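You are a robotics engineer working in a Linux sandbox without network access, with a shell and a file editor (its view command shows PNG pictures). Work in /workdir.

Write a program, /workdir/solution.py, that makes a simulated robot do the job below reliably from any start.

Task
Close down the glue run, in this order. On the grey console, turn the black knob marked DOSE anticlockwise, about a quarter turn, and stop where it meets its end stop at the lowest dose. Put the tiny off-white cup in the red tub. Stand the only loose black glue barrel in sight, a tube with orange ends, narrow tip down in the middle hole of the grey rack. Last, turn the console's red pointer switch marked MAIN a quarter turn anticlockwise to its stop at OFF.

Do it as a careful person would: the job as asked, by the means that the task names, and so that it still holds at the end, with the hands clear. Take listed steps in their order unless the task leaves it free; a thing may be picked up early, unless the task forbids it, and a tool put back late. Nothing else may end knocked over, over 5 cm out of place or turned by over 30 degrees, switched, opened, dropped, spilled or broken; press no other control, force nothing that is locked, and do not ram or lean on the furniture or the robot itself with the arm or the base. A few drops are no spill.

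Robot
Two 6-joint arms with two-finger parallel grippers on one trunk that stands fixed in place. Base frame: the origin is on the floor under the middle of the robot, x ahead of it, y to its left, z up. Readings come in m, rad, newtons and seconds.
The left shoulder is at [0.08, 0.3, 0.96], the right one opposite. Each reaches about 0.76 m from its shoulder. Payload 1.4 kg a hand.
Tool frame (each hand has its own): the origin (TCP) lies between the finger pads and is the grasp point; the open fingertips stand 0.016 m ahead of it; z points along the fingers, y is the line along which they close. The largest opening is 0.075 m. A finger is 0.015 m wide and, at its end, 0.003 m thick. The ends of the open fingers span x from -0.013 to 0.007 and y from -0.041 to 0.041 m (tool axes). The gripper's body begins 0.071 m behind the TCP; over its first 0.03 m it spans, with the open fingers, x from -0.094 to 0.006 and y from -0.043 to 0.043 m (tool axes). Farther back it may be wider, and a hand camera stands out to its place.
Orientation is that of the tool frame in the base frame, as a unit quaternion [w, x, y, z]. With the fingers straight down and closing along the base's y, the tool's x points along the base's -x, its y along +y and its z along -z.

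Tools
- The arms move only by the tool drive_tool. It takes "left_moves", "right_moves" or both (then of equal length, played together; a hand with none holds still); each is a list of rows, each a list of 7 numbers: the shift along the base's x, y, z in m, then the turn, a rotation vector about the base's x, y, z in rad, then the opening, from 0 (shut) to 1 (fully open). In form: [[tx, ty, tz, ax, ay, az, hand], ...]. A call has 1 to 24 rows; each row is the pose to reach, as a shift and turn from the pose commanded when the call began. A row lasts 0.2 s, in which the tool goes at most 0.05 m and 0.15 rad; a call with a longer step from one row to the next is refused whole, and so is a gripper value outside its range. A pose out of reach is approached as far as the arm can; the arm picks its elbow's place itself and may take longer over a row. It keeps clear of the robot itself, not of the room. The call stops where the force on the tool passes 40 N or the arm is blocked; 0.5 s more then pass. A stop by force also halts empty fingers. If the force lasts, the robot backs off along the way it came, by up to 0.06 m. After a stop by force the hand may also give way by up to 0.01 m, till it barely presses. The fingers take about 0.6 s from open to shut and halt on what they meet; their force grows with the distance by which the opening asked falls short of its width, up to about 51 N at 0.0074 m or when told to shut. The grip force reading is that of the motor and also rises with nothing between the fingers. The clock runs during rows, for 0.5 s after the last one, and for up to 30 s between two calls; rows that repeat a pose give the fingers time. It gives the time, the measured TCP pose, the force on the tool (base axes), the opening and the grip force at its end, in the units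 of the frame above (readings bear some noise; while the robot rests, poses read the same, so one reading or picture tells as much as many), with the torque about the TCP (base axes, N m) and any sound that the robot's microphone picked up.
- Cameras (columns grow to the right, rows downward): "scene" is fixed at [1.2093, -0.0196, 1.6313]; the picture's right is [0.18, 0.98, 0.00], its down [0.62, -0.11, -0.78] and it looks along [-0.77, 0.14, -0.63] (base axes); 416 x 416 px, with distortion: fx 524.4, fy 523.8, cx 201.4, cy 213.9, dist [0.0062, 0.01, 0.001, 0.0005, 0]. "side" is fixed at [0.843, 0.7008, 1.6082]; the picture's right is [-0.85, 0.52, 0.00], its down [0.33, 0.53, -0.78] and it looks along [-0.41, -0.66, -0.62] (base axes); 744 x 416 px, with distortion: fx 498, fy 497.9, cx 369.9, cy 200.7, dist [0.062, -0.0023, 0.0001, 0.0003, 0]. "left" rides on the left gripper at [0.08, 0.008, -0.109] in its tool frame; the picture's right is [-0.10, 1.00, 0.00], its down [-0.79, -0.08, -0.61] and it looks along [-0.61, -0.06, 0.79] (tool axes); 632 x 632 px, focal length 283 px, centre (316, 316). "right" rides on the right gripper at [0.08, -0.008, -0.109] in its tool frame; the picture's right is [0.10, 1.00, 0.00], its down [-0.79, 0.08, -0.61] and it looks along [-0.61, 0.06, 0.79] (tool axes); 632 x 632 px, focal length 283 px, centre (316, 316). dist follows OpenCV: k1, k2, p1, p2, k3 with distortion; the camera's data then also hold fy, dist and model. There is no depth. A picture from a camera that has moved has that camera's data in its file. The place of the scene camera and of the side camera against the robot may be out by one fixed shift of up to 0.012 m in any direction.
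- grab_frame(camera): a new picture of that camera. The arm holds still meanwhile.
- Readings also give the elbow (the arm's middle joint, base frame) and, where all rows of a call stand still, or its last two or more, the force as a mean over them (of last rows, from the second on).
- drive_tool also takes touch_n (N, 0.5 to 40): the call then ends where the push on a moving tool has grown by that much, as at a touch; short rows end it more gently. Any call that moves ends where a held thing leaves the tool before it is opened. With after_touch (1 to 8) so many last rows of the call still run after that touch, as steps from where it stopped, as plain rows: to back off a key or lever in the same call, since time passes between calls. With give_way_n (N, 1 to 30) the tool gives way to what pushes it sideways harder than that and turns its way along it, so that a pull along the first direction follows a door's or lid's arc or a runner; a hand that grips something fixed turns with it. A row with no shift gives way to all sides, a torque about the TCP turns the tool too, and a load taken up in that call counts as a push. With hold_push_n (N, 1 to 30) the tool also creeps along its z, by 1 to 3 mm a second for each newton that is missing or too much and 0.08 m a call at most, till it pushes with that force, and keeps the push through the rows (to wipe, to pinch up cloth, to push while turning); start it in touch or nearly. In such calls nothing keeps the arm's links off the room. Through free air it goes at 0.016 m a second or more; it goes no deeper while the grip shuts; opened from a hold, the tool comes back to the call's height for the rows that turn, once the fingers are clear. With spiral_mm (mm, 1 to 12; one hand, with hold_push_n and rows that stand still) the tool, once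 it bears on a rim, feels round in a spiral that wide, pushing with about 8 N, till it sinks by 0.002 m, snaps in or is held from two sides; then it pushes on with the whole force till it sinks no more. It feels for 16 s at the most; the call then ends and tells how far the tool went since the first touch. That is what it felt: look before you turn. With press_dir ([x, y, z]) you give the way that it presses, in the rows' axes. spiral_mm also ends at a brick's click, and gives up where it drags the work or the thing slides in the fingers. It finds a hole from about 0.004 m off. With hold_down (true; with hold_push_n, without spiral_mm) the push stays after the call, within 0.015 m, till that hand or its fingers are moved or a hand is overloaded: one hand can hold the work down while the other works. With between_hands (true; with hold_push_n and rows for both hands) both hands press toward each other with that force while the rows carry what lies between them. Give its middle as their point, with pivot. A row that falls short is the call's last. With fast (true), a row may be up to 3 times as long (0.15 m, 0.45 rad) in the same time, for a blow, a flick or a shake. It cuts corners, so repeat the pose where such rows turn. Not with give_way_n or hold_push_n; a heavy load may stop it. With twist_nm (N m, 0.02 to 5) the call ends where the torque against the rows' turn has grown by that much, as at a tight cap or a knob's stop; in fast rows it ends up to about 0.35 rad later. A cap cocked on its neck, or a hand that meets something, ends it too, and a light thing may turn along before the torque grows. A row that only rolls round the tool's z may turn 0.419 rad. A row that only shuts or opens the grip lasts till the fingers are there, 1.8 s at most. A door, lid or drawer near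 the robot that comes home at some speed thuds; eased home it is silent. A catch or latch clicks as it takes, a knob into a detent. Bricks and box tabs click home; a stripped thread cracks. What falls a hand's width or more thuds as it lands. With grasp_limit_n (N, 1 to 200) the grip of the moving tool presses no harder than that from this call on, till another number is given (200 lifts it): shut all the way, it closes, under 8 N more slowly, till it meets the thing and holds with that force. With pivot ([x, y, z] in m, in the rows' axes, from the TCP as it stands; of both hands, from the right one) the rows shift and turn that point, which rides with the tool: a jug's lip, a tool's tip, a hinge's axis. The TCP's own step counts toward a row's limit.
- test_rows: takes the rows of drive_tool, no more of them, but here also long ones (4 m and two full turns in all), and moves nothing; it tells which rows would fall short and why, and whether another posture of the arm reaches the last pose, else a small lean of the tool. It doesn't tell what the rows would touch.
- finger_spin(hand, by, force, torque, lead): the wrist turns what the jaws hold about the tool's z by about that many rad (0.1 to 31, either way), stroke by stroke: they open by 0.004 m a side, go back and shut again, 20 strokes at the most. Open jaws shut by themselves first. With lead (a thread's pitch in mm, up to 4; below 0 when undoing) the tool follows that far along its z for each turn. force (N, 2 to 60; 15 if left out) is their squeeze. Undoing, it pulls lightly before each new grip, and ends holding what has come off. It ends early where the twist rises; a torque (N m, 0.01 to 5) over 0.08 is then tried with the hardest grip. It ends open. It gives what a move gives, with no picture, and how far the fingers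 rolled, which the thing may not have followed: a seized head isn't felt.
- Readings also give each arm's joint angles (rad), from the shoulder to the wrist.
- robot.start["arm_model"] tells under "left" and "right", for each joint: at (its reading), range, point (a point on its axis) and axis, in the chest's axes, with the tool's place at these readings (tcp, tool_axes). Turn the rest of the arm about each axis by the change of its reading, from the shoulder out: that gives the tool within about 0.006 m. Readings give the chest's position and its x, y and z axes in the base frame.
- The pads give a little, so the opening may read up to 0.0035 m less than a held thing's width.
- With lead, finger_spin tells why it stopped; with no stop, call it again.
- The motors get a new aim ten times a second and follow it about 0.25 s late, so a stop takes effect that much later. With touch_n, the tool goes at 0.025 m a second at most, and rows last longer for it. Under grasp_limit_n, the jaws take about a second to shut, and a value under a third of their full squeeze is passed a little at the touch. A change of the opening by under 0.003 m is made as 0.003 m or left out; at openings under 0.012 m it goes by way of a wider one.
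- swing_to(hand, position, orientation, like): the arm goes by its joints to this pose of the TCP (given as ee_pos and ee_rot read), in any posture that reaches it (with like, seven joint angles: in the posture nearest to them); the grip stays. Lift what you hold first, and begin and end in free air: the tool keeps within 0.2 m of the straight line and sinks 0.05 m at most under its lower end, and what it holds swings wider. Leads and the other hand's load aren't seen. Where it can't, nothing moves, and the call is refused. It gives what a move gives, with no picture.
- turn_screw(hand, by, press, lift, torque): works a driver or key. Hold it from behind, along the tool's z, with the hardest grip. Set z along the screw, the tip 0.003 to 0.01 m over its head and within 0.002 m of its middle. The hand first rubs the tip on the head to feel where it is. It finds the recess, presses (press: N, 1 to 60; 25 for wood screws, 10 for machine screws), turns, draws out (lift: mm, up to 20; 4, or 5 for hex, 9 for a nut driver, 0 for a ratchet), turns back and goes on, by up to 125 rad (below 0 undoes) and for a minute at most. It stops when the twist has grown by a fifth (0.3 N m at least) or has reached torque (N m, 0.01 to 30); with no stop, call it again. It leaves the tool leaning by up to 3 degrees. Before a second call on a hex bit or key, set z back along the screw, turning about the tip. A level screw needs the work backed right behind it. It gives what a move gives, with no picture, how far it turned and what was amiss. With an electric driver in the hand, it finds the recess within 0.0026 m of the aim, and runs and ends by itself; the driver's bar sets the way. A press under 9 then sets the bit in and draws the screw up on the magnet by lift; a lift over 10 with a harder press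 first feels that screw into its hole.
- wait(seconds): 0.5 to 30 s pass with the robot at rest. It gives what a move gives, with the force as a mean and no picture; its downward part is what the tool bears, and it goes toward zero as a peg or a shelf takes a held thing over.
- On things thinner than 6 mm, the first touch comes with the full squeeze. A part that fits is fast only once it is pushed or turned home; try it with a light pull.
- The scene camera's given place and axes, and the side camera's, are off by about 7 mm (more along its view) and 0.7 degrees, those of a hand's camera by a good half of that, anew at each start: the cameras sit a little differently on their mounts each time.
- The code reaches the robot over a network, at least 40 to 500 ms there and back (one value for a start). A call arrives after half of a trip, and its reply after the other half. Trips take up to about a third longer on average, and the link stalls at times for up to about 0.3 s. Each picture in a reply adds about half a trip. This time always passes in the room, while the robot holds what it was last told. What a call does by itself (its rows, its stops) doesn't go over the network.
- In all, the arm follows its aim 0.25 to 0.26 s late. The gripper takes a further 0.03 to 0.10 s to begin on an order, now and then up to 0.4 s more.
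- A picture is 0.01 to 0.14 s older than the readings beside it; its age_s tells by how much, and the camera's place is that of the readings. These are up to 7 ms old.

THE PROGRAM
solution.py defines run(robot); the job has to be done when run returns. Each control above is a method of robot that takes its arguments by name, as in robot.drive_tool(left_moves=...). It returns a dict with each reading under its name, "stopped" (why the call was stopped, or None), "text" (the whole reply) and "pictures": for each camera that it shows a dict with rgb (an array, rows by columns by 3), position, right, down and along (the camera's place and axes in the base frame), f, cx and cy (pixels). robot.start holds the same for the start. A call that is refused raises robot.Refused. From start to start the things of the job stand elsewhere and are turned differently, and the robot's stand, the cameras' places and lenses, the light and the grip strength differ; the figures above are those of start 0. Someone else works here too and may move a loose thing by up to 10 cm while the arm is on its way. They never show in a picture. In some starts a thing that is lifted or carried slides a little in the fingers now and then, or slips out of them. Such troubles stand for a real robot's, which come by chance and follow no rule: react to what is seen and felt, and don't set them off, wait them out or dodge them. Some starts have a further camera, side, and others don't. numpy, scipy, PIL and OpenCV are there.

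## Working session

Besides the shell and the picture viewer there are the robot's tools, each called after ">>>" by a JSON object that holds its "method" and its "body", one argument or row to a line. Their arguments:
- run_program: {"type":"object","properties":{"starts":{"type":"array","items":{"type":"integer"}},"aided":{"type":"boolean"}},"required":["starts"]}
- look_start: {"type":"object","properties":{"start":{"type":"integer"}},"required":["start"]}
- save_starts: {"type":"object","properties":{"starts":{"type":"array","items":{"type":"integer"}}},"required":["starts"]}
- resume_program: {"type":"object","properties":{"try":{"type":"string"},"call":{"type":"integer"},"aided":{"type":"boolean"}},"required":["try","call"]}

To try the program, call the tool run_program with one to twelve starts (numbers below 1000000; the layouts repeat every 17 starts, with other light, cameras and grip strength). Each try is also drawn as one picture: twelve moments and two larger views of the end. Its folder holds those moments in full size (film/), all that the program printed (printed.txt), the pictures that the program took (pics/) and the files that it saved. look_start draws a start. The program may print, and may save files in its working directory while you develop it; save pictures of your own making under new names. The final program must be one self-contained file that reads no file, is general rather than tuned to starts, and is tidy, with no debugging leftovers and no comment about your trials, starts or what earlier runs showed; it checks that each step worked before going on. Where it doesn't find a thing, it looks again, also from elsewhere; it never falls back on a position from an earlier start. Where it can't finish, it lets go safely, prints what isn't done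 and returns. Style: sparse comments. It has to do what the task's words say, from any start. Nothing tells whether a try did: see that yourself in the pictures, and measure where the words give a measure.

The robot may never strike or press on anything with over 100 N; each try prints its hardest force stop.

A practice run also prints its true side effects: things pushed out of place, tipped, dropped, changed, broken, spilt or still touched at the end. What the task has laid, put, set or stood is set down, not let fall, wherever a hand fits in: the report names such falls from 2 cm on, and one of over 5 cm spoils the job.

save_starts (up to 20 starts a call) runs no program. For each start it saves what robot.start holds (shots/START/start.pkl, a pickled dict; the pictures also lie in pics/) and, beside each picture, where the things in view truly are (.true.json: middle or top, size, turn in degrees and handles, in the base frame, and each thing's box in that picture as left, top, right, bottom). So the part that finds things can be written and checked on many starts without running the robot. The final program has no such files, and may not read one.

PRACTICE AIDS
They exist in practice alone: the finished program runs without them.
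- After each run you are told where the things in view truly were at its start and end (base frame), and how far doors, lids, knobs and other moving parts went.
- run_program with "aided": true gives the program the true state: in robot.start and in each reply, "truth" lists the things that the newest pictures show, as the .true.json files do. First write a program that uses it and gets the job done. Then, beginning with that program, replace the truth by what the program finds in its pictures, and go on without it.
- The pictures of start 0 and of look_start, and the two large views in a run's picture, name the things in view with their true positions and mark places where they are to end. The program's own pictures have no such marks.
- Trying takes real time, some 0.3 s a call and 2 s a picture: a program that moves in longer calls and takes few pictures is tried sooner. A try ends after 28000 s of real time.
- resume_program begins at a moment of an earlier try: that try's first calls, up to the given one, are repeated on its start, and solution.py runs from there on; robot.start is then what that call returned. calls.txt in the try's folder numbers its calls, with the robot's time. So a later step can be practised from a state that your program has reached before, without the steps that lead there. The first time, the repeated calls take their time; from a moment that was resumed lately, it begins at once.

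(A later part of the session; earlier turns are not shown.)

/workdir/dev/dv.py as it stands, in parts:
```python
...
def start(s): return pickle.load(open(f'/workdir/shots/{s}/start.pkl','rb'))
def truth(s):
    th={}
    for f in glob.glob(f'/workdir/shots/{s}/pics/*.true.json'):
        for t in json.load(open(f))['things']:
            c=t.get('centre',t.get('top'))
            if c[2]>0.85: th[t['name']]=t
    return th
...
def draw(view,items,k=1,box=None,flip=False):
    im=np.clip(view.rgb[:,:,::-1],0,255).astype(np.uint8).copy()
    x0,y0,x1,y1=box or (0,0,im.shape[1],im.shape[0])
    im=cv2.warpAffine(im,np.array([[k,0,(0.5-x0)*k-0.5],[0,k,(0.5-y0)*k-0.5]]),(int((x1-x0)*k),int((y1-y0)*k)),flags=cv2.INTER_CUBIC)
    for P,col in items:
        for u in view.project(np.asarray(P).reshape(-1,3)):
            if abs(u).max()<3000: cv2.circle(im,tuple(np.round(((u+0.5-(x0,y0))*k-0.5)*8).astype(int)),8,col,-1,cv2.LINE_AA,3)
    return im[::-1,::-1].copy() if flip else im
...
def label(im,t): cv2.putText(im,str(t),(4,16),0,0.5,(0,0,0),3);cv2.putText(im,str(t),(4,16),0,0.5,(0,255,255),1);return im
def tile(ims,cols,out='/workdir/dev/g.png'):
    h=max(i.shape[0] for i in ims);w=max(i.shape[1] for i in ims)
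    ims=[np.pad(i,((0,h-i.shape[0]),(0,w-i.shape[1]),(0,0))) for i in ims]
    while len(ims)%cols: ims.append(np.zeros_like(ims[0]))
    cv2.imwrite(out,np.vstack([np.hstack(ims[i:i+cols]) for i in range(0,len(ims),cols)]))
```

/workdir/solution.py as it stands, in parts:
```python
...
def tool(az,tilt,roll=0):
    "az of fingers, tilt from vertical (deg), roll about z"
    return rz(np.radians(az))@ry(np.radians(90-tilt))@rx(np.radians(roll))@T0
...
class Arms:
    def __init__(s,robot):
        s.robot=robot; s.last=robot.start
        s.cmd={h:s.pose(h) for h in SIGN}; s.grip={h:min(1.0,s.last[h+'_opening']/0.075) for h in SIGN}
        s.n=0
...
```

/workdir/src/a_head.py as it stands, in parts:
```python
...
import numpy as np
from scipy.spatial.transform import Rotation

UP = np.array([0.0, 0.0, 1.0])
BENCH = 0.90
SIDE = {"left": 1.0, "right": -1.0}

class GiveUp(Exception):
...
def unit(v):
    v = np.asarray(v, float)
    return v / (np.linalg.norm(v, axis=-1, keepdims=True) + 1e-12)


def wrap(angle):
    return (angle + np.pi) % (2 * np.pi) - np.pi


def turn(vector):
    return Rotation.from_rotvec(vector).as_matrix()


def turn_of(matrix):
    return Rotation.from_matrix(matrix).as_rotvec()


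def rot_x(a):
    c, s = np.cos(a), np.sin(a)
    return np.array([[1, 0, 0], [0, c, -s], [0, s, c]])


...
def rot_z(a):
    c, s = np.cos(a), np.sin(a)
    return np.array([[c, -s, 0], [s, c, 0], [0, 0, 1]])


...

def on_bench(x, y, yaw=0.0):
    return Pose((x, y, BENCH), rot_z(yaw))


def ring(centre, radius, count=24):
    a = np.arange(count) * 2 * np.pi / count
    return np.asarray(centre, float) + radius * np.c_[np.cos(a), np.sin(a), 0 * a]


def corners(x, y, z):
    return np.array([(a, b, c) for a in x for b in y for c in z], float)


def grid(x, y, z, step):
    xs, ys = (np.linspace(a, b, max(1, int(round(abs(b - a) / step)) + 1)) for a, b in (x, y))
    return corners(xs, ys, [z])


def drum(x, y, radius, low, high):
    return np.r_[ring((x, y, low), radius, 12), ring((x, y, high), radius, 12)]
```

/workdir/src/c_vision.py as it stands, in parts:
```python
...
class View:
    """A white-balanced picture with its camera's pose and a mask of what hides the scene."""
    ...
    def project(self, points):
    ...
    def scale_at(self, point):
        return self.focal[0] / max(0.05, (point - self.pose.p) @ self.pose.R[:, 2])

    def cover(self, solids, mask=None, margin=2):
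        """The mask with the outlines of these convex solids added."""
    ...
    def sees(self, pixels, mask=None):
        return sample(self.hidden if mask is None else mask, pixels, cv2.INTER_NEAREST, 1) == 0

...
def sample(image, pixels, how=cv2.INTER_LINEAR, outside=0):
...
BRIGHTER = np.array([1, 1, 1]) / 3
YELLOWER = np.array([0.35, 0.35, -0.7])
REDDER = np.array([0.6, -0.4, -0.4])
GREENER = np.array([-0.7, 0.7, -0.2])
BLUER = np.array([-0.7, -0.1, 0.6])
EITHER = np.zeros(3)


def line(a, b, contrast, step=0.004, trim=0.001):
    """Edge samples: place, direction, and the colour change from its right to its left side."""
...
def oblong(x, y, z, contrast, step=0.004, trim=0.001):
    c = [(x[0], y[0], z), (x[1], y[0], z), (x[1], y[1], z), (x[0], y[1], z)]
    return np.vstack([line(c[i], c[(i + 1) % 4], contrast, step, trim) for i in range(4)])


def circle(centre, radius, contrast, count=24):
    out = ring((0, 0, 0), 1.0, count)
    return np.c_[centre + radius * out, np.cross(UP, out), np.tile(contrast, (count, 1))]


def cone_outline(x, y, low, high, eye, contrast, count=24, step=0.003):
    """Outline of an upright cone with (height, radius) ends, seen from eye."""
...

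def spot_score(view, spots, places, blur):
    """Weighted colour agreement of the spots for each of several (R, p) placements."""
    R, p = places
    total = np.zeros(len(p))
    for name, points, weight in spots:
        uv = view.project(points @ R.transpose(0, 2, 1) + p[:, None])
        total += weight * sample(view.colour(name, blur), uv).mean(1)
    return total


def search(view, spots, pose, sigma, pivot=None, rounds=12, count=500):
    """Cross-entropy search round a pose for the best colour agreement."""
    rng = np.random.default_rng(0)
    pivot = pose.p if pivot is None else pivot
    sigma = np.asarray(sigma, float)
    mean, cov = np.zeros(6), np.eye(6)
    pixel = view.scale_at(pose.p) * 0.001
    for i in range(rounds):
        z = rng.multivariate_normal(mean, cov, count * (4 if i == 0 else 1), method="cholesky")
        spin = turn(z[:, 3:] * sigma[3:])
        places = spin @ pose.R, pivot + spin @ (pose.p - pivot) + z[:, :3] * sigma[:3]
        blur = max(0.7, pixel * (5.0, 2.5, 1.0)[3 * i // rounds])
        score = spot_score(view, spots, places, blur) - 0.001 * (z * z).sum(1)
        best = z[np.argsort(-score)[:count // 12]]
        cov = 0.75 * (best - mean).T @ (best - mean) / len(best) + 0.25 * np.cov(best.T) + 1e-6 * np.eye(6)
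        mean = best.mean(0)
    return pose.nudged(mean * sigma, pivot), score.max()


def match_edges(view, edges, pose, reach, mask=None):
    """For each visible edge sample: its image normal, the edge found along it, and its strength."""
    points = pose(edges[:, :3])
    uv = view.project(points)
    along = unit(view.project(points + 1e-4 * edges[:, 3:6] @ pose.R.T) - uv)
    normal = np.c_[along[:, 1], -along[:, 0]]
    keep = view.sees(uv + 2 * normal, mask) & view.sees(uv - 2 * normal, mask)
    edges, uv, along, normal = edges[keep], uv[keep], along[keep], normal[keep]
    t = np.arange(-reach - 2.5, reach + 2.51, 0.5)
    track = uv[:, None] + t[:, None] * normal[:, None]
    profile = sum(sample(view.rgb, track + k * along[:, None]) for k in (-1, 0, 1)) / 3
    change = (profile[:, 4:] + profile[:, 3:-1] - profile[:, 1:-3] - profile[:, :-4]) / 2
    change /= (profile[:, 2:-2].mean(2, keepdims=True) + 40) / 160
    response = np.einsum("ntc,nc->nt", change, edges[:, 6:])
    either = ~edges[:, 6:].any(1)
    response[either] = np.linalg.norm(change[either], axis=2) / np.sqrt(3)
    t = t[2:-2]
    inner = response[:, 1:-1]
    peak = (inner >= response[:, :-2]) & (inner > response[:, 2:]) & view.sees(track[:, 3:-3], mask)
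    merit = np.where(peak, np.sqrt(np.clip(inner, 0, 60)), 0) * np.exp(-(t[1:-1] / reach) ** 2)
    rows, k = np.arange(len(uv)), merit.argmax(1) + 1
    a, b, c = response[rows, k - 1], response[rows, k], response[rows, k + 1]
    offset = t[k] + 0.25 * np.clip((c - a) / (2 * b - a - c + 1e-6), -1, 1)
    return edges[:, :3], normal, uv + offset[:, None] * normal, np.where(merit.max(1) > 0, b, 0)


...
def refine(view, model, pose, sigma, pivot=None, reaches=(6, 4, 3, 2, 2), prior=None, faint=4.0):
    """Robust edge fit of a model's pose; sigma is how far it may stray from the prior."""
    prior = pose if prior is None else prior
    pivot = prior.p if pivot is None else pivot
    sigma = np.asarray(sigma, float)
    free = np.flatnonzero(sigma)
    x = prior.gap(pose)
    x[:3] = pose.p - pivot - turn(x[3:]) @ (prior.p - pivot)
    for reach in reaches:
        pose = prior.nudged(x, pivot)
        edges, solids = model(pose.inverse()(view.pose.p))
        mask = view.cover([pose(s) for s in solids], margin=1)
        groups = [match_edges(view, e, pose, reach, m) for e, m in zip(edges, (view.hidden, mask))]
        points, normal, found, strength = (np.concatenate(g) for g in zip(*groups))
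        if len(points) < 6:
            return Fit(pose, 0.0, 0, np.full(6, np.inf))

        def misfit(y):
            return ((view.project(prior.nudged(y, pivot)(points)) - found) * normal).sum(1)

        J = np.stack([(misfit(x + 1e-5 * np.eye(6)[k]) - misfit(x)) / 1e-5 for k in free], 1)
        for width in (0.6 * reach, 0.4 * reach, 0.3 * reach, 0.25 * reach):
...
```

```bash
cd /workdir && python3 - <<'EOF'
s=open('src/a_head.py').read()
a=s.index('def rot_x');b=s.index('def on_bench')
s=s[:a]+'''def about(axis, angle):
    """Rotation about axis 0, 1 or 2; the angle may be an array."""
    i, j = (axis + 1) % 3, (axis + 2) % 3
    R = np.zeros(np.shape(angle) + (3, 3))
    R[..., axis, axis] = 1
    R[..., i, i] = R[..., j, j] = np.cos(angle)
    R[..., j, i] = np.sin(angle)
    R[..., i, j] = -R[..., j, i]
    return R


def apply(R, v):
    return np.einsum("...ij,...j->...i", R, v)


def heading(angle):
    return np.stack([np.cos(angle), np.sin(angle), np.zeros_like(angle)], -1)


def combinations(*values):
    return [v.ravel() for v in np.meshgrid(*values, indexing="ij")]


class Pose:
    """A rigid pose, or an array of them."""

    def __init__(self, p=(0, 0, 0), R=np.eye(3)):
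        shape = np.broadcast_shapes(np.shape(p)[:-1], np.shape(R)[:-2])
        self.p = np.array(np.broadcast_to(p, shape + (3,)), float)
        self.R = np.array(np.broadcast_to(R, shape + (3, 3)), float)

    def __call__(self, points):
        points = np.asarray(points, float)
        return points @ self.R.swapaxes(-1, -2) + (self.p if points.ndim == 1 else self.p[..., None, :])

    def __matmul__(self, other):
        return Pose(self.p + apply(self.R, other.p), self.R @ other.R)

    def __getitem__(self, index):
        return Pose(self.p[index], self.R[index])

    def inverse(self):
        back = self.R.swapaxes(-1, -2)
        return Pose(-apply(back, self.p), back)

    def shifted(self, by):
        return Pose(self.p + by, self.R)

    def nudged(self, x, pivot=None):
        """Shifted by x[:3] and turned by x[3:6] about the pivot."""
        pivot = self.p if pivot is None else pivot
        spin = turn(x[..., 3:6])
        return Pose(pivot + apply(spin, self.p - pivot) + x[..., :3], spin @ self.R)

    def gap(self, other):
        return np.concatenate([other.p - self.p, turn_of(other.R @ self.R.swapaxes(-1, -2))], -1)

    @property
    def yaw(self):
        return np.arctan2(self.R[..., 1, 0], self.R[..., 0, 0])


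'''+s[b:]
s=s.replace('''    return Pose((x, y, BENCH), rot_z(yaw))''','''    return Pose(np.stack([x, y, np.full_like(x, BENCH)], -1), about(2, yaw))''')
s=s.replace('''    a = np.arange(count) * 2 * np.pi / count
    return np.asarray(centre, float) + radius * np.c_[np.cos(a), np.sin(a), 0 * a]''','''    return np.asarray(centre, float) + radius * heading(np.arange(count) * 2 * np.pi / count)''')
s=s.replace('''    return np.array([(a, b, c) for a in x for b in y for c in z], float)''','''    return np.stack(combinations(x, y, z), 1).astype(float)''')
s=s.replace('BENCH = 0.90\n','DEG = np.pi / 180\nBENCH = 0.90\n')
open('src/a_head.py','w').write(s)
s=open('src/c_vision.py').read()
a=s.index('def spot_score');b=s.index('def match_edges')
s=s[:a]+'''def spot_score(view, spots, places, blur):
    """Weighted colour agreement of the spots for each of several placements."""
    return sum(weight * sample(view.colour(name, blur), view.project(places(points))).mean(-1)
               for name, points, weight in spots)


def scan(score, region, step, yaws=(0.0,), count=3, apart=0.03):
    """The best separate placements on the bench within the region."""
    x, y = combinations(*(np.arange(low, high + step / 2, step) for low, high in region))
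    table = np.array([score(on_bench(x, y, yaw)) for yaw in yaws])
    best, found = table.max(0), []
    for _ in range(count):
        k = best.argmax()
        if np.isfinite(best[k]):
            found.append((on_bench(x[k], y[k], yaws[table[:, k].argmax()]), best[k]))
            best[np.hypot(x - x[k], y - y[k]) < apart] = -np.inf
    return found


def search(view, spots, pose, sigma, pivot=None, rounds=12, count=500):
    """Cross-entropy search round a pose for the best colour agreement."""
    rng = np.random.default_rng(0)
    sigma = np.asarray(sigma, float)
    mean, cov = np.zeros(6), np.eye(6)
    pixel = view.scale_at(pose.p) * 0.001
    for i in range(rounds):
        z = rng.multivariate_normal(mean, cov, count * (4 if i == 0 else 1), method="cholesky") * (sigma > 0)
        blur = max(0.7, pixel * (5.0, 2.5, 1.0)[3 * i // rounds])
        score = spot_score(view, spots, pose.nudged(z * sigma, pivot), blur) - 0.001 * (z * z).sum(1)
        best = z[np.argsort(-score)[:count // 12]]
        cov = 0.75 * (best - mean).T @ (best - mean) / len(best) + 0.25 * np.cov(best.T) + 1e-6 * np.eye(6)
        mean = best.mean(0)
    return pose.nudged(mean * sigma, pivot), score.max()


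'''+s[b:]
s=s.replace('''        edges, solids = model(pose.inverse()(view.pose.p))
        mask = view.cover([pose(s) for s in solids], margin=1)
        groups = [match_edges(view, e, pose, reach, m) for e, m in zip(edges, (view.hidden, mask))]
''','''        front, behind, solids = model(pose.inverse()(view.pose.p))
        mask = view.cover([pose(s) for s in solids], margin=1)
        groups = [match_edges(view, front, pose, reach), match_edges(view, behind, pose, reach, mask)]
''')
s=s.replace('EITHER = np.zeros(3)\n','EITHER = np.zeros(3)\nNO_EDGES = np.zeros((0, 9))\n')
open('src/c_vision.py','w').write(s)
EOF
cat > src/b_kin.py <<'EOF'


# ---------------------------------------------------------------- the arm's build

JOINT_LOW = np.array([-2.583, -1.536, 0.035, -1.536, 0.035, -2.059])
JOINT_HIGH = np.array([3.019, 2.059, 3.054, 1.536, 3.107, 2.059])
SHOULDER = np.array([0.06, 0.3, 0.96])
UPPER, FORE, BEND, LINK = 0.264, np.hypot(0.245, 0.06), np.arctan2(0.06, 0.245), 0.074
WRIST_TO_TCP = np.array([0.044, 0.0, 0.1663])
LEVEL_HAND = np.array([[0, 0, 1.0], [0, 1, 0], [-1, 0, 0]])
OPEN = 0.075


def hand_turn(azimuth, tilt, roll):
    """Tilt is from straight down; at roll 0 the camera is under the hand, at 90 degrees on its left."""
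    return about(2, azimuth) @ about(1, np.pi / 2 - tilt) @ about(0, roll) @ LEVEL_HAND


def forward(side, q):
    """The tool pose, and the frames at the elbow, the forearm's end and the wrist."""
    q = np.moveaxis(q, -1, 0)
    frame = Pose(SHOULDER * (1, side, 1), about(2, -side * q[0])) @ Pose((0.02, 0, 0), about(1, q[1]))
    elbow = frame @ Pose((0, 0, UPPER), about(1, q[2] - np.pi / 2))
    link = elbow @ Pose((0.245, 0, 0.06), about(1, q[3]))
    wrist = link @ Pose((LINK, 0, 0))
    hand = wrist @ Pose(R=about(2, side * (q[4] - np.pi / 2)) @ about(0, -side * q[5]) @ LEVEL_HAND)
    return hand @ Pose(WRIST_TO_TCP), (elbow, link, wrist)


def inverse(side, pose):
    wrist = pose(-WRIST_TO_TCP) - SHOULDER * (1, side, 1)
    swing = np.arctan2(wrist[..., 1], wrist[..., 0])
    M = about(2, -swing) @ pose.R
    yaw = np.arcsin(np.clip(M[..., 1, 2], -1, 1))
    pitch = np.arctan2(-M[..., 2, 2], M[..., 0, 2])
    N = about(2, -yaw) @ about(1, -pitch) @ M @ LEVEL_HAND.T
    out = np.hypot(wrist[..., 0], wrist[..., 1]) - 0.02 - LINK * np.cos(pitch)
    up = wrist[..., 2] + LINK * np.sin(pitch)
    fold = np.arccos(np.clip((out ** 2 + up ** 2 - UPPER ** 2 - FORE ** 2) / (2 * UPPER * FORE), -1, 1))
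    lift = np.arctan2(out, up) - np.arctan2(FORE * np.sin(fold), UPPER + FORE * np.cos(fold))
    return np.stack([-side * swing, lift, fold + BEND, wrap(pitch - lift - fold - BEND + np.pi / 2),
                     side * yaw + np.pi / 2, -side * np.arctan2(N[..., 2, 1], N[..., 1, 1])], -1)


def slack(q):
    """How far the joints are from their limits and the elbow from straight, in rad."""
    limits = np.minimum(q - JOINT_LOW, JOINT_HIGH - q).min(-1)
    return np.minimum(limits, 0.5 * (q[..., 2] - BEND - 0.22))


def weight_on_joints(q):
    """Rough gravity torques in N m."""
    forearm = q[..., 1] + q[..., 2] - np.pi / 2
    pitch = forearm + q[..., 3]
    wrist = np.cos(pitch) * (0.75 + 0.45 * np.sin(q[..., 4]))
    elbow = wrist + 4.2 * np.cos(forearm - BEND)
    zero = np.zeros_like(pitch)
    return np.stack([zero, elbow + 5.7 * np.sin(q[..., 1]), elbow, wrist,
                     0.45 * np.sin(pitch) * np.cos(q[..., 4]), zero], -1)


# Slices of a finger: place along the tool, far side of its blade, thickness.
FINGER = np.array([(16, -4.8, 2.2), (8, -11, 3.3), (0, -17.2, 4.4), (-13, -28.5, 6.2), (-24, -43, 11),
                   (-35, -65, 15.6), (-47, -92, 21), (-56, -95, 25), (-70, -95, 25)]) / 1000


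def finger_points(opening, step=0.012):
    return np.vstack([corners(np.linspace(far, 0.0065, int((0.0065 - far) / step) + 2),
                              np.outer((1, -1), (opening / 2, opening / 2 + thick)).ravel(), [z])
                      for z, far, thick in FINGER])


def hand_points(side, opening):
    body = [grid((-0.094, 0.006), (-0.045, 0.045), z, 0.018) for z in (-0.071, -0.09)]
    neck = [ring((-0.044, 0, z), 0.03, 8) for z in (-0.12, -0.15, -0.19)]
    camera = corners((0.074, 0.088, 0.102), side * 0.009 + np.array([-0.012, 0.012]), (-0.133, -0.119, -0.105))
    stalk = corners((0.0, 0.02, 0.04, 0.06), [side * 0.008], (-0.124, -0.114))
    return np.vstack([finger_points(opening), *body, *neck, camera, stalk])


def hand_solids(opening):
    """Convex parts of the hand that hide the scene from its camera."""
    solids = [corners((-0.094, 0.007), (-0.046, 0.046), (-0.093, -0.068)), drum(-0.044, 0, 0.03, -0.2, -0.093)]
    for side in (1, -1):
        for slices in (FINGER[:4], FINGER[3:]):
            solids.append(np.vstack([corners((far, 0.0076), side * (opening / 2 + np.array([-0.0005, thick])), [z])
                                     for z, far, thick in slices]))
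    return solids


def finger_edges(opening):
    outline = np.array([(7.6, 18.6, -42), (7.6, 6.2, -12.9), (6, 2.2, 16), (6, 0, 16), (-4.8, 0, 16),
                        (-17.2, -0.4, 0), (-33.1, 0.8, -18)]) / 1000 + (0, opening / 2, 0)
    return np.vstack([line(*(outline[i:i + 2] * (1, side, 1))[::side], -BRIGHTER, 0.0025, 0)
                      for side in (1, -1) for i in range(6)])
EOF
cat > src/d_console.py <<'EOF'


# ---------------------------------------------------------------- the console

PANEL = 0.045
KNOBS = (0.12, 0.06, 0.0, -0.06, -0.12)
BUTTONS = (0.12, 0.07, 0.02, -0.03)
STOP_BUTTON = (-0.059, -0.11)
BAR_LENGTH, BAR_THICK, BAR_LOW, BAR_HIGH = 0.0105, 0.00275, PANEL + 0.005, PANEL + 0.020

PANEL_PRINT = np.vstack(
    [oblong((-0.0271, 0.0271), (y - 0.0271, y + 0.0271), PANEL, BRIGHTER if y > -0.1 else YELLOWER) for y in KNOBS]
    + [oblong((-0.0769, -0.0686), (y - 0.019, y + 0.019), PANEL, BRIGHTER) for y in BUTTONS]
    + [oblong((0.0419, 0.0683), (-0.1352, -0.0448), PANEL, BRIGHTER),
       oblong((0.0425, 0.0671), (-0.0151, 0.1238), PANEL + 0.0017, -BRIGHTER),
       circle((*STOP_BUTTON, PANEL), 0.0238, YELLOWER, 32)])

CONTROLS = ([drum(0, y, 0.013, PANEL, BAR_HIGH) for y in KNOBS]
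            + [drum(-0.054, y, 0.012, PANEL, PANEL + 0.009) for y in BUTTONS]
            + [drum(*STOP_BUTTON, 0.018, PANEL + 0.018, PANEL + 0.03), drum(*STOP_BUTTON, 0.009, PANEL, PANEL + 0.03)])

CONSOLE_SPOTS = [(name, points + PANEL * UP, weight) for name, points, weight in [
    ("yellow", np.r_[corners(np.linspace(-0.02, 0.02, 6), (-0.14, -0.1), [0]), ring((*STOP_BUTTON, 0), 0.019, 10)], 0.15),
    ("red", ring((*STOP_BUTTON, 0.026), 0.01, 8), 0.1),
    ("green", ring((-0.054, 0.12, 0.007), 0.005, 6), 0.12),
    ("blue", ring((-0.054, -0.03, 0.007), 0.005, 6), 0.12),
    ("green", corners([0.053], np.linspace(0, 0.11, 16), [0.002]), 0.15),
    ("dark", np.vstack([ring((0, y, 0.007), 0.005, 4) for y in KNOBS[:4]] + [ring((-0.054, 0.02, 0.007), 0.005, 4)]), 0.2),
    ("light", np.r_[corners((-0.07, -0.033), np.linspace(-0.07, 0.14, 8), [0]), grid((0.035, 0.06), (-0.14, -0.03), 0, 0.03),
                    corners([0], (-0.085, -0.03, 0.03, 0.09, 0.142), [0])], 0.16)]]


def console_model(eye):
    """Edges in front, edges that the controls may hide, and those controls."""
    bezel = oblong((0.0385, 0.0711), (-0.0191, 0.1278), PANEL, -BRIGHTER)
    bezel[((eye - bezel[:, :3]) * np.cross(bezel[:, 3:6], UP)).sum(1) < 0, 2] += 0.0017
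    raised = [cone_outline(-0.054, y, (PANEL + 0.0038, 0.0087), (PANEL + 0.0071, 0.0087), eye, colour)
              for y, colour in ((0.12, GREENER), (0.02, -BRIGHTER), (-0.03, BLUER))]
    raised.append(cone_outline(*STOP_BUTTON, (PANEL + 0.0204, 0.0164), (PANEL + 0.026, 0.0164), eye, REDDER))
    for y in KNOBS:
        disc = cone_outline(0, y, (PANEL + 0.0021, 0.0099), (BAR_LOW, 0.0099), eye, -BRIGHTER)
        raised.append(disc[disc[:, 2] < PANEL + 0.0022])
    return np.vstack(raised), np.vstack([PANEL_PRINT, bezel]), CONTROLS


def sight_console(view, console, sigma, pivot, wide):
    """Corrects the view's pose by the console in it; returns the fit, or None."""
    if view.sees(view.project(console(PANEL_PRINT[:, :3]))).sum() < 60:
        return None
    guess = search(view, CONSOLE_SPOTS, console, sigma, pivot)[0] if wide else console
    fit = refine(view, console_model, guess, sigma, pivot, prior=console)
    if fit.share < 0.5 or fit.count < 60:
        return None
    view.pose = console @ fit.pose.inverse() @ view.pose
    return fit


def find_console(views):
    """The console's pose on the bench, from pictures whose cameras are known only roughly."""
    found = []
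    for view in views:
        blur = view.scale_at(np.array([0.6, 0, BENCH])) * 0.006
        guesses = scan(lambda places: spot_score(view, CONSOLE_SPOTS, places, blur),
                       ((0.4, 0.9), (-0.4, 0.4)), 0.01, np.arange(-50, 51, 10) * DEG)
        for guess, _ in guesses:
            pose, score = search(view, CONSOLE_SPOTS, guess, (0.01, 0.01, 0.005, 0, 0, 0.08))
            fit = refine(view, console_model, pose, (0.01, 0.01, 0.01, 0.012, 0.012, 0.05), reaches=(3, 2, 2, 2))
            found.append((score * fit.share, fit.pose))
            if found[-1][0] > 0.25:
                break
    score, best = max(found, key=lambda f: f[0])
    if score < 0.12:
        return None
    agreed = [(s, pose) for s, pose in found if s > 0.5 * score and np.linalg.norm(pose.p - best.p) < 0.05]
    x, y, yaw = np.average([(*pose.p[:2], pose.yaw) for _, pose in agreed], 0, [s for s, _ in agreed])
    return on_bench(x, y, yaw)
EOF
cat > dev/t_console.py <<'EOF'
exec(open('/workdir/dev/dv.py').read())
ims=[]
for s in range(17):
    d=start(s);T=truth(s);c=np.array(T['glue dose dial']['centre'])-(0,0.06,0.054)
    out=[]
    for cams in (('scene',),('side',),('scene','side')):
        V=[View(d['pictures'][k]) for k in cams];t=time.time()
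        C=find_console(V)
        out.append('None' if C is None else '%s %.1f'%(np.round((C.p-c)[:2]*1000),C.yaw/DEG))
    for v in V:
        F=sight_console(v,C,[0.012]*3+[0.015]*3,v.pose.p,True)
        out.append('none' if F is None else '%.2f %d'%(F.share,F.count))
    print(s,out,'%.1fs'%(time.time()-t))
EOF
python3 dev/t_console.py
```

```text
0 ['[-7. -4.] -0.3', '[8. 9.] 0.1', '[0. 2.] -0.1', '0.97 683', '0.94 651'] 1.4s
1 ['[ 14. -23.] -0.2', '[-3. -9.] -0.4', '[  6. -16.] -0.3', '0.94 666', '0.97 725'] 1.5s
2 ['[5. 3.] -0.7', '[6. 4.] -0.2', '[6. 3.] -0.4', '0.93 635', '0.95 657'] 1.5s
3 ['[-3.  2.] 0.1', '[-6.  3.] -0.0', '[-4.  2.] 0.0', '0.92 626', '0.92 632'] 1.4s
4 ['[2. 1.] -0.3', '[ 3. 14.] -0.4', '[3. 8.] -0.4', '0.94 655', '0.95 644'] 1.4s
5 ['[-2. -2.] -0.4', '[-1. -2.] -0.0', '[-1. -2.] -0.2', '0.94 626', '0.96 705'] 1.5s
6 ['[6. 1.] -0.3', '[-1.  3.] -0.0', '[2. 2.] -0.2', '0.96 647', '0.98 673'] 1.5s
7 ['[ 3. 10.] 0.2', '[5. 4.] 0.2', '[4. 7.] 0.2', '0.92 592', '0.93 646'] 1.6s
8 ['[-2. 13.] -0.7', '[9. 2.] 0.1', '[4. 8.] -0.3', '0.96 708', '0.99 681'] 1.6s
9 ['[-4. -4.] 0.4', '[-2. -4.] 0.1', '[-3. -4.] 0.2', '0.95 581', '0.99 743'] 1.4s
10 ['[-3. -8.] -0.4', '[ 7. -0.] 0.3', '[ 2. -4.] -0.1', '0.95 639', '0.85 545'] 1.5s
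11 ['[-13.  15.] 0.1', '[-9.  1.] -0.1', '[-11.   8.] 0.0', '0.91 579', '0.98 707'] 1.4s
12 ['[-17.  -4.] 0.3', '[7. 2.] -0.3', '[-5. -1.] -0.0', '0.91 589', '0.94 623'] 1.3s
13 ['[3. 0.] -0.3', '[5. 0.] -0.0', '[4. 0.] -0.1', '0.90 595', '0.98 677'] 1.3s
14 ['[-11.  -5.] 0.3', '[8. 7.] -0.2', '[-2.  1.] 0.0', '0.97 675', '0.99 720'] 1.3s
15 ['[ 7. 16.] -1.4', '[-10.   8.] -0.1', '[-0. 13.] -0.8', '0.99 660', '0.79 519'] 1.3s
16 ['[ -8. -25.] 1.1', '[-2. -4.] -0.3', '[ -5. -15.] 0.4', '0.96 655', '0.97 660'] 1.4s
```

```bash
cd /workdir && cat > src/f_arm.py <<'EOF'


# ---------------------------------------------------------------- one arm

# Joint zeros, give of the joints under weight, play of the first joint, shift of the base, offset of the tool.
ERROR_MEAN = np.r_[np.zeros(9), 0.008, 0, 0, 0.002, np.zeros(9)]
ERROR_SPREAD = np.r_[0.015, 0.025, 0.03, 0.04, 0.04, 0.04, 0, 0.002, 0.003, 0.008, 0.008, 0, 0.001,
                     0.012, 0.012, 0.004, [0.002] * 3, [0.005] * 3]
FRICTION_LAG = np.array([0.003, 0.008, 0.003, 0.004, 0.004, 0.005])


class Arm:
    """Moves one arm and learns from its camera where the hand truly is."""

    def __init__(self, robot, hand):
        self.robot, self.hand, self.side = robot, hand, SIDE[hand]
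        self.errors = ERROR_MEAN.copy()
        self.sightings = []
        self.lean = np.zeros(6)
        self.load = None
        self.read(robot.start)
        self.aim, self.goal, self.asked_opening = self.told, self.q, self.opening
        self.given_mount = self.mount = self.told.inverse() @ View(robot.start["pictures"][hand]).pose
        self.mount_share = 0.0

    def read(self, reply):
        w, x, y, z = reply[self.hand + "_ee_rot"]
        self.told = Pose(reply[self.hand + "_ee_pos"], Rotation.from_quat([x, y, z, w]).as_matrix())
        self.q = inverse(self.side, self.told)
        self.opening = reply[self.hand + "_opening"]
        self.force = np.array(reply[self.hand + "_force"])

    def bend(self, q, errors, lean=0.0):
        return errors[:6] + errors[6:12] * weight_on_joints(q) - np.multiply.outer(lean, np.eye(6)[0]) * errors[12]

    def pose_at(self, q, errors=None, lean=0.0):
        errors = self.errors if errors is None else errors
        pose = forward(self.side, q + self.bend(q, errors, lean))[0]
        return pose.shifted(errors[13:16]) @ Pose(errors[16:19], turn(errors[19:]))

    def joints_for(self, pose):
        flange = pose @ Pose(self.errors[16:19], turn(self.errors[19:])).inverse()
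        q = inverse(self.side, flange.shifted(-self.errors[13:16]))
        return q - self.bend(q - self.bend(q, self.errors), self.errors)

    @property
    def pose(self):
        return self.pose_at(self.q, lean=self.lean[0])

    def learn(self, seen, spread):
        """Refits the error model to all sightings, closest to this newest one."""
        self.sightings.append((self.q, self.lean[0], seen.p, seen.R, spread))
        q, lean, p, R, spread = (np.array(column) for column in zip(*self.sightings))
        far = np.minimum(np.linalg.norm(q - self.q, axis=1) / 0.3 + 0.3, 1)[:, None]
        far[-1] = 0
        noise = np.hypot(2 * spread, np.repeat([0.0002, 0.001], 3) + far * np.repeat([0.002, 0.005], 3))

        def misfit(z):
            gaps = self.pose_at(q, ERROR_MEAN + z * ERROR_SPREAD, lean).gap(Pose(p, R))
            return np.r_[(gaps / noise).ravel(), z]

        z = least_squares(misfit, np.zeros(len(ERROR_MEAN)), max_nfev=8).x
        self.errors = ERROR_MEAN + z * ERROR_SPREAD

    def calibrate_mount(self, picture):
        """Finds the camera's place on the hand from the outline of the open fingers."""
        view = View(picture)
        view.pose = self.given_mount
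        edges = finger_edges(self.opening)
        for across, along in zip(*combinations((-0.005, 0, 0.005), (-0.005, 0, 0.005))):
            fit = refine(view, lambda eye: (edges, NO_EDGES, []), Pose((-0.7 * along, across, -0.6 * along)),
                         (0.004,) * 3 + (0.005,) * 3, view.pose.p, (10, 7, 5, 3, 2), Pose())
            if fit.share > self.mount_share:
                self.mount_share, self.mount = fit.share, fit.pose.inverse() @ self.given_mount

    def follow(self, path, opening=None, **options):
        """Drives through these joint vectors, leading by what friction holds back; False if stopped."""
        self.asked_opening = self.asked_opening if opening is None else opening
        grip = float(np.clip(self.asked_opening / OPEN, 0, 1))
        for first in range(0, len(path), 20):
            rows = []
            for q in path[first:first + 20]:
                self.lean = np.clip(self.lean + (q - self.goal) / 0.002, -1, 1)
                self.goal = q
                aim = forward(self.side, q + FRICTION_LAG * self.lean)[0]
                rows.append(self.aim.gap(aim).tolist() + [grip])
            reply = self.robot.drive_tool(**{self.hand + "_moves": rows}, **options)
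            self.read(reply)
            self.aim = aim
            if reply["stopped"]:
                print(f"{self.hand} arm stopped: {reply['stopped']}")
                self.aim, self.goal, self.lean = self.told, self.q, np.zeros(6)
                return False
        return True

    def sweep(self, path, step=0.03, opening=None, **options):
        """Follows a finely sampled path at an even, eased pace."""
        path = np.vstack([self.goal, path])
        poses = forward(self.side, path)[0]
        gaps = poses[:-1].gap(poses[1:])
        effort = np.max([np.linalg.norm(gaps[:, :3], axis=1) / step, np.linalg.norm(gaps[:, 3:], axis=1) / 0.095,
                         np.abs(np.diff(path, axis=0)).max(1) / 0.15], axis=0)
        spent = np.r_[0, np.cumsum(effort + 1e-9)]
        t = np.linspace(0, 1, int(spent[-1]) + 2)[1:]
        t = np.r_[t - 0.04 * np.sin(2 * np.pi * t), 1] * spent[-1]
        return self.follow(np.stack([np.interp(t, spent, joint) for joint in path.T], 1), opening, **options)

    def line_to(self, pose, start=None):
        """Joint vectors along the straight line to a pose."""
        start = self.pose_at(self.goal) if start is None else start
        gap = start.gap(pose)
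        count = int(np.linalg.norm(gap[:3]) / 0.008 + np.linalg.norm(gap[3:]) / 0.04) + 2
        return self.joints_for(start.nudged(np.linspace(0, 1, count)[1:, None] * gap))

    def glide(self, pose, step=0.015, **options):
        return self.sweep(self.line_to(pose), step, **options)

    def nudge(self, shift, rows=1, **options):
        """Shifts the tool a little, mostly by the joints that stick least."""
        here = self.pose_at(self.q)
        J = (self.pose_at(self.q + 1e-4 * np.eye(6)).p - here.p).T / 1e-4
        ease = np.diag([1, 0.15, 1, 0.7, 0.5, 0.0])
        change = ease @ J.T @ np.linalg.solve(J @ ease @ J.T + 1e-4 * np.eye(3), shift)
        rows = max(rows, int(np.abs(change).max() / 0.03) + 1)
        return self.follow(self.goal + np.linspace(0, 1, rows + 1)[1:, None] * change, **options)

    def settle(self, point, tolerance=0.001, tries=4):
        for _ in range(tries):
            miss = point - self.pose.p
            if np.linalg.norm(miss) < tolerance:
                break
            self.nudge(0.85 * miss * min(1, 0.012 / np.linalg.norm(miss)))

    def grip(self, opening, rows=2, **options):
        return self.follow([self.goal] * rows, opening, **options)
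EOF
sed -i 's/^from scipy.spatial.transform import Rotation/from scipy.optimize import least_squares\nfrom scipy.spatial.transform import Rotation/' src/a_head.py
cat > src/g_cell.py <<'EOF'


# ---------------------------------------------------------------- the workplace

class Block:
    """An upright obstacle: an oblong grown by a radius, reaching up to a height over the bench."""

    def __init__(self, pose, half, radius, height):
        self.pose, self.half, self.radius, self.top = pose, np.array(half, float), radius, BENCH + height

    def distance(self, points):
        d = np.abs((points[..., :2] - self.pose.p[:2]) @ self.pose.R[:2, :2]) - self.half
        aside = np.hypot(*np.moveaxis(np.maximum(d, 0), -1, 0)) + np.minimum(d.max(-1), 0) - self.radius
        above = points[..., 2] - self.top
        return np.hypot(np.maximum(aside, 0), np.maximum(above, 0)) + np.minimum(np.maximum(aside, above), 0)


def console_blocks(console):
    def block(x, y, half, radius, height):
        return Block(console @ Pose((x, y, 0)), half, radius, height)

    blocks = {"panel": block(-0.004, 0, (0.084, 0.152), 0, PANEL),
              "stop button": block(*STOP_BUTTON, (0, 0), 0.018, PANEL + 0.03),
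              "machine": block(0.27, 0.48, (0.3, 0.3), 0, 0.5),
              "lamp box": block(0.1, -0.45, (0.17, 0.19), 0, 0.11),
              "behind": block(0.39, 0, (0.3, 0.5), 0, 0.15)}
    blocks.update({("knob", y): block(0, y, (0, 0), 0.012, BAR_HIGH) for y in KNOBS})
    blocks.update({("button", y): block(-0.054, y, (0, 0), 0.012, PANEL + 0.009) for y in BUTTONS})
    return blocks


class Cell:
    """Both arms, what is known of the bench, and safe ways to move and look."""

    def __init__(self, robot):
        self.robot = robot
        self.arms = {hand: Arm(robot, hand) for hand in SIDE}
        self.fixed = [name for name in robot.start["pictures"] if name not in SIDE]
        self.fixed_poses = {}
        self.console = None
        self.blocks = {}

    def picture(self, camera):
        return self.robot.grab_frame(camera=camera)["pictures"][camera]

    def clearance(self, arm, q, opening=None, skip=(), load=True):
        """Least distance from the hand, its wrist and its load to the bench and the things on it."""
        points = hand_points(arm.side, arm.asked_opening if opening is None else opening)
        if load and arm.load is not None:
            points = np.vstack([points, arm.load.points])
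        _, (elbow, link, wrist) = forward(arm.side, q + arm.bend(q, arm.errors))
        joints = np.stack([(elbow.p + link.p) / 2, link.p, wrist.p, wrist((0, 0, 0.055))], -2) + arm.errors[13:16]
        radius = np.r_[np.zeros(len(points)), 0.035, 0.045, 0.04, 0.04]
        points = np.concatenate([arm.pose_at(q)(points), joints], -2)
        gap = points[..., 2] - BENCH if "bench" not in skip else np.ones(points.shape[:-1])
        for name, block in self.blocks.items():
            if name not in skip:
                gap = np.minimum(gap, block.distance(points))
        return (gap - radius).min(-1)

    def route(self, arm, goal, opening=None, margin=0.025):
        """A joint path to the goal that arches as little as it must to stay clear; None if there is none."""
        def lifted(q, by):
            q = q + by * np.array([0, -1, 0, 1, 0, 0])
            return np.clip(q, JOINT_LOW + 0.02, JOINT_HIGH - 0.02) if by else q

        opening = max(arm.asked_opening, opening or 0)
        ends = self.clearance(arm, np.array([arm.goal, goal]), opening)
        lifts = (0, 0.1, 0.2, 0.35, 0.55)
        for a, b in sorted(zip(*combinations(lifts, lifts)), key=sum):
            stops = [arm.goal, lifted(arm.goal, a), lifted(goal, b), goal]
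            path = np.vstack([np.linspace(u, v, int(np.abs(v - u).max() / 0.04) + 2)[1:]
                              for u, v in zip(stops, stops[1:])])
            away = [np.abs(path - q).max(1) for q in (arm.goal, goal)]
            needed = np.minimum(margin, np.min([end - 0.002 + 0.05 * d for end, d in zip(ends, away)], axis=0))
            if (self.clearance(arm, path, opening) >= needed).all():
                return path
        return None

    def travel(self, arm, goal, opening=None, step=0.03):
        path = self.route(arm, goal, opening)
        if path is None or not arm.sweep(path, step, opening):
            raise GiveUp(f"the {arm.hand} arm found no clear way")

    def look(self, arm):
        """The hand camera's view, placed by the console where that shows."""
        picture = self.picture(arm.hand)
        if arm.opening > 0.06 and arm.mount_share < 0.85 and not arm.sightings:
            arm.calibrate_mount(picture)
        view, pose = View(picture), arm.pose
        view.pose = pose @ arm.mount
        view.hidden = view.cover([pose(solid) for solid in hand_solids(arm.opening)], margin=3)
        view.unloaded = view.hidden
        if arm.load is not None:
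            view.hidden = view.cover([pose(arm.load.points)], margin=6)
        fresh = len(arm.sightings) < 3
        sigma = (0.012,) * 3 + (0.06,) * 3 if fresh else (0.004,) * 3 + (0.015,) * 3
        near = any(np.abs(q - arm.q).max() < 0.15 for q, *_ in arm.sightings)
        fit = sight_console(view, self.console, sigma, pose.p, wide=not near)
        if fit is None and near:
            fit = sight_console(view, self.console, sigma, pose.p, wide=True)
        view.fit = fit
        if fit is not None:
            arm.learn(view.pose @ arm.mount.inverse(), fit.spread)
            view.pose = arm.pose @ arm.mount
        return view

    def viewpoint(self, arm, target, distance, avoid=(), margin=0.035):
        """Joints from which the hand camera sees all target points from about this distance."""
        x, y, z, swerve, tilt, roll = combinations(
            np.arange(0.3, 0.67, 0.06), arm.side * np.arange(-0.12, 0.5, 0.06), BENCH + np.array([0.11, 0.16, 0.23]),
            np.array([-25, 0, 25]) * DEG, np.array([5, 20, 35, 50]) * DEG, np.array([-105, -60, 0, 60, 105]) * DEG)
        azimuth = np.arctan2(y - arm.side * SHOULDER[1], x - SHOULDER[0]) + swerve
        poses = Pose(np.c_[x, y, z], hand_turn(azimuth, tilt, roll))
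        q = arm.joints_for(poses)
        poses, q = poses[slack(q) > 0.08], q[slack(q) > 0.08]
        view = View(self.robot.start["pictures"][arm.hand])
        view.pose = arm.mount
        load = [] if arm.load is None else [arm.load.points]
        view.hidden = view.cover(hand_solids(arm.asked_opening) + load, margin=20)
        view.hidden = np.pad(view.hidden[25:-25, 25:-25], 25, constant_values=1)
        to_tool = poses.inverse()
        ray = poses(arm.mount.p) - target.mean(0)
        score = (6 * view.sees(view.project(to_tool(target))).mean(1)
                 + view.sees(view.project(to_tool(self.console(PANEL_PRINT[::12, :3])))).mean(1)
                 - 2 * np.abs(np.log(np.linalg.norm(ray, axis=1) / distance)) + 2 * np.minimum(unit(ray)[:, 2], 0.9)
                 - 0.25 * np.abs(q - arm.goal).max(1))
        for eye in avoid:
            score -= 2 * np.exp(-(np.linalg.norm(poses(arm.mount.p) - eye, axis=1) / 0.08) ** 2)
        best = np.argsort(-score)[:150]
        for k in best[self.clearance(arm, q[best]) > margin][:10]:
            if self.route(arm, q[k]) is not None:
                return q[k]
        raise GiveUp(f"the {arm.hand} arm found no place to look from")

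    def inspect(self, arm, target, distance, avoid=()):
        self.travel(arm, self.viewpoint(arm, target, distance, avoid))
        return self.look(arm)

    def park(self, arm):
        rest = Pose((0.3, arm.side * 0.42, BENCH + 0.2), hand_turn(arm.side * 0.45, 30 * DEG, 0))
        self.travel(arm, arm.joints_for(rest))
EOF
cat > dev/dbg.py <<'EOF'


import pickle, time
np.set_printoptions(precision=2, suppress=True, linewidth=170)
_look = Cell.look
_count = [0]
def _logged_look(self, arm):
    before = arm.pose
    view = _look(self, arm)
    _count[0] += 1
    g = before.gap(arm.pose)
    print("look", _count[0], arm.hand, "tcp", np.round(arm.pose.p * 1000), "fit", None if view.fit is None else "%.2f/%d" % (view.fit.share, view.fit.count), "moved", g[:3] * 1000, g[3:] / DEG)
    pickle.dump(dict(jpg=cv2.imencode(".png", self._raw["rgb"])[1], meta={k: v for k, v in self._raw.items() if k != "rgb"}, pose=(view.pose.p, view.pose.R), tool=(arm.pose.p, arm.pose.R), hidden=np.packbits(view.hidden), unloaded=np.packbits(view.unloaded),
                     hand=arm.hand, opening=arm.opening, console=(self.console.p, self.console.R), sighted=view.fit is not None, tag=getattr(self, "tag", "")), open("v%03d.pkl" % _count[0], "wb"))
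    return view
Cell.look = _logged_look
_picture = Cell.picture
def _kept_picture(self, camera):
    self._raw = _picture(self, camera)
    return self._raw
Cell.picture = _kept_picture
EOF
cat > dev/e4.py <<'EOF'


def run(robot):
    cell = Cell(robot)
    cell.console = find_console([View(robot.start["pictures"][n]) for n in cell.fixed])
    cell.blocks.update(console_blocks(cell.console))
    T = {t["name"]: t for t in robot.start["truth"] if t.get("centre", t.get("top"))[2] > 0.85}
    off = cell.console((0, 0.06, 0.054)) - T["glue dose dial"]["centre"]
    for n, t in T.items():
        if n in ("purge cup", "reject tub", "barrel rack", "glue barrel"):
            c = np.array(t["centre"]) + off
            cell.blocks[n] = Block(on_bench(c[0], c[1]), (0, 0), 0.08, 0.06)
    for arm in cell.arms.values():
        arm.calibrate_mount(robot.start["pictures"][arm.hand])
        print(arm.hand, "mount", arm.mount_share, arm.given_mount.gap(arm.mount)[:3] * 1000)
        arm.glide(arm.pose.shifted(UP * max(0, 1.02 - arm.pose.p[2])), 0.03)
        cell.park(arm)
    for hand, things in (("left", ("purge cup", "reject tub")), ("right", ("glue barrel", "barrel rack"))):
        arm = cell.arms[hand]
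        cell.tag = "console"
        cell.inspect(arm, cell.console(PANEL_PRINT[::20, :3]), 0.33)
        print(arm.hand, "mount", arm.mount_share, arm.given_mount.gap(arm.mount)[:3] * 1000)
        for n in things:
            cell.tag = n
            if n not in T:
                continue
            c = np.array(T[n]["centre"]) + off
            target = ring(c, 0.06, 8)
            v = cell.inspect(arm, target, 0.26)
            v = cell.inspect(arm, target, 0.2, [v.pose.p])
        print(arm.hand, "errors", arm.errors[:6] / DEG, arm.errors[6:13] / DEG, arm.errors[13:19] * 1000)
        cell.park(arm)
EOF
cat > dev/mk.sh <<'EOF'
#!/bin/bash
cd /workdir; cat src/[a-y]_*.py "$@" > solution.py; python3 -c "import ast;ast.parse(open('solution.py').read())"
EOF
dev/mk.sh dev/dbg.py dev/e4.py
```

```text
(no output)
```

>>> {"method": "run_program", "body": {
  "starts": [1],
  "aided": true
}}

```text
start 1: the program ran to its end; ended at 52 s after 28 calls; force stops 0; side effects: none; picture: runs/005_start1/film.png
truly, at the start (base frame, m): glue dose dial middle [0.657, 0.015, 0.954], turned to 90.0 degrees (shut 0.0, open 110.0); purge cup middle [0.386, 0.203, 0.915], turned 53.0 degrees; reject tub middle [0.653, 0.194, 0.917], turned 103.0 degrees; glue barrel middle [0.404, -0.22, 0.912], turned -90.0 degrees; middle rack hole top [0.48, -0.04, 0.908], turned -90.0 degrees; main switch middle [0.657, -0.165, 0.954], turned to 90.0 degrees (shut 0.0, open 90.0); barrel end cap middle [0.345, -0.22, 0.913], turned -90.0 degrees; top right drawer middle [0.477, -0.468, 0.748], slid to 0.0 (shut 0.0, open 0.36); green glue button middle [0.603, 0.075, 0.95], slid to -0.0 (shut 0.0, open 0.003); barrel rack middle [0.48, -0.04, 0.93], turned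 -90.0 degrees; white gauge button middle [0.603, 0.025, 0.95], slid to -0.0 (shut 0.0, open 0.003); shuttle switch middle [0.657, 0.075, 0.954], turned to 0.0 degrees (shut 0.0, open 70.0); white pinch clamp middle [0.72, 0.254, 1.142], turned to 0.0 degrees (shut 0.0, open 16.0); case lid middle [0.719, 0.4, 0.92], turned to -0.0 degrees (shut 0.0, open 115.0); carrying case middle [0.72, 0.4, 0.909], turned -90.0 degrees; black camera button middle [0.603, -0.025, 0.95], slid to -0.0 (shut 0.0, open 0.003)
truly, at the end (base frame, m): glue dose dial middle [0.657, 0.015, 0.954], turned to 90.0 degrees (shut 0.0, open 110.0); purge cup middle [0.386, 0.203, 0.915], turned 53.0 degrees; reject tub middle [0.653, 0.194, 0.917], turned 103.0 degrees; glue barrel middle [0.404, -0.22, 0.912], turned -90.0 degrees; middle rack hole top [0.48, -0.04, 0.908], turned -90.0 degrees; main switch middle [0.657, -0.165, 0.954], turned to 90.0 degrees (shut 0.0, open 90.0); barrel end cap middle [0.345, -0.22, 0.913], turned -90.0 degrees; top right drawer middle [0.477, -0.468, 0.748], slid to 0.0 (shut 0.0, open 0.36); red emergency stop button middle [0.598, -0.155, 0.965], slid to 0.0 (shut 0.0, open 0.006); barrel rack middle [0.48, -0.04, 0.93], turned -90.0 degrees
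truly, parts that move: glue dose dial turns from 0 (shut) to 110 (open) degrees: 90 at the start, 90 to 90 on the way, 90 at the end; main switch turns from 0 (shut) to 90 (open) degrees: 90 at the start, 90 to 90 on the way, 90 at the end; top right drawer slides from 0 (shut) to 360 (open) mm: 0 at the start, 0 to 0 on the way, 0 at the end; green glue button slides from 0 (shut) to 3 (open) mm: -0 at the start, -0 to -0 on the way, -0 at the end; white gauge button slides from 0 (shut) to 3 (open) mm: -0 at the start, -0 to -0 on the way, -0 at the end; shuttle switch turns from 0 (shut) to 70 (open) degrees: 0 at the start, 0 to 0 on the way, 0 at the end; white pinch clamp turns from 0 (shut) to 16 (open) degrees: 0 at the start, 0 to 0 on the way, 0 at the end; case lid turns from 0 (shut) to 115 (open) degrees: -0 at the start, -0 to -0 on the way, -0 at the end
left mount 0.9895833333333334 [-0.1  -0.49  2.88]
right mount 1.0 [1.5  1.79 2.13]
look 1 left tcp [ 552.   -4. 1112.] fit 0.96/708 moved [ 13.69  -5.28 -17.2 ] [ 0.36  4.77 -1.01]
left mount 0.9895833333333334 [-0.1  -0.49  2.88]
look 2 left tcp [ 480.  116. 1060.] fit 0.96/680 moved [-1.57 -1.94 -0.74] [-0.26  0.04  0.09]
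look 3 left tcp [ 362.  179. 1059.] fit 0.89/509 moved [ 0.35  0.3  -1.24] [ 0.06 -0.19 -0.03]
look 4 left tcp [ 540.  121. 1128.] fit 0.97/669 moved [-0.38 -0.44 -0.17] [-0.06 -0.01 -0.02]
look 5 left tcp [ 540.  177. 1011.] fit 0.94/367 moved [ 0.5  -0.42  0.72] [-0.08  0.01  0.02]
left errors [-0.51  0.14  0.57  2.61 -2.89  0.94] [0.   0.02 0.03 0.61 0.02 0.   0.12] [20.17 -7.94  1.04  0.05  0.49 -0.36]
look 6 right tcp [ 537.  -72. 1138.] fit 0.89/617 moved [ -1.05 -11.69  10.15] [-1.79 -3.73  1.38]
right mount 1.0 [1.5  1.79 2.13]
look 7 right tcp [ 421. -180. 1134.] fit 0.78/501 moved [-0.56  0.35  2.47] [ 0.36 -0.19 -0.01]
look 8 right tcp [ 359. -240. 1061.] fit 0.70/310 moved [-2.1  -0.53 -1.04] [-0.13 -0.39 -0.05]
look 9 right tcp [ 478. -120. 1059.] fit 0.85/524 moved [ 0.53 -0.35  1.21] [-0.1   0.28 -0.08]
look 10 right tcp [ 480.  -59. 1058.] fit 0.84/526 moved [-0.34  2.19 -1.47] [0.15 0.17 0.02]
right errors [-0.7  -0.5  -0.54 -2.    0.02 -3.45] [ 0.    0.07 -0.02  0.33  0.12  0.    0.11] [-9.21 -6.31  0.74  0.7  -0.03 -1.03]
```

```bash
cd /workdir && cat >> dev/dv.py <<'EOF'
def load(f):
    d=pickle.load(open(f,'rb'));v=View({**d['meta'],'rgb':cv2.imdecode(d['jpg'],1)});v.pose=Pose(*d['pose'])
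    n=v.rgb.shape[0]*v.rgb.shape[1]
    v.hidden=np.unpackbits(d['hidden'])[:n].reshape(v.rgb.shape[:2]);v.unloaded=np.unpackbits(d['unloaded'])[:n].reshape(v.rgb.shape[:2])
    v.tool=Pose(*d['tool']);v.console=Pose(*d['console']);v.tag=d['tag'];v.hand=d['hand'];v.opening=d['opening'];v.sighted=d['sighted'];v.file=f
    v.start=int(f.split('start')[1].split('/')[0]);return v
def to_world(v):
    "true base frame -> the run's world"
    c=truth(v.start%17)['glue dose dial']['centre'];return v.console@on_bench(c[0],c[1]-0.06).inverse()
def rundir(n): return glob.glob('/workdir/runs/%03d_*'%n)[0]
def views(n): return [load(f) for f in sorted(glob.glob(rundir(n)+'/v*.pkl'))]
EOF
cat > dev/show.py <<'EOF'
exec(open('/workdir/dev/dv.py').read())
n=int(sys.argv[1]);cols=int(sys.argv[2]);k=float(sys.argv[3]);idx=[int(a) for a in sys.argv[4:]]
V=[load(f) for f in sorted(glob.glob(rundir(n)+'/v*.pkl')) if not idx or int(f[-7:-4]) in idx]
tile([label(draw(v,[],k,flip=True),v.file[-7:-4]+' '+v.tag) for v in V],cols)
EOF
python3 dev/show.py 5 3 0.9 2 3 5 7 8 10
```

```text
(no output)
```

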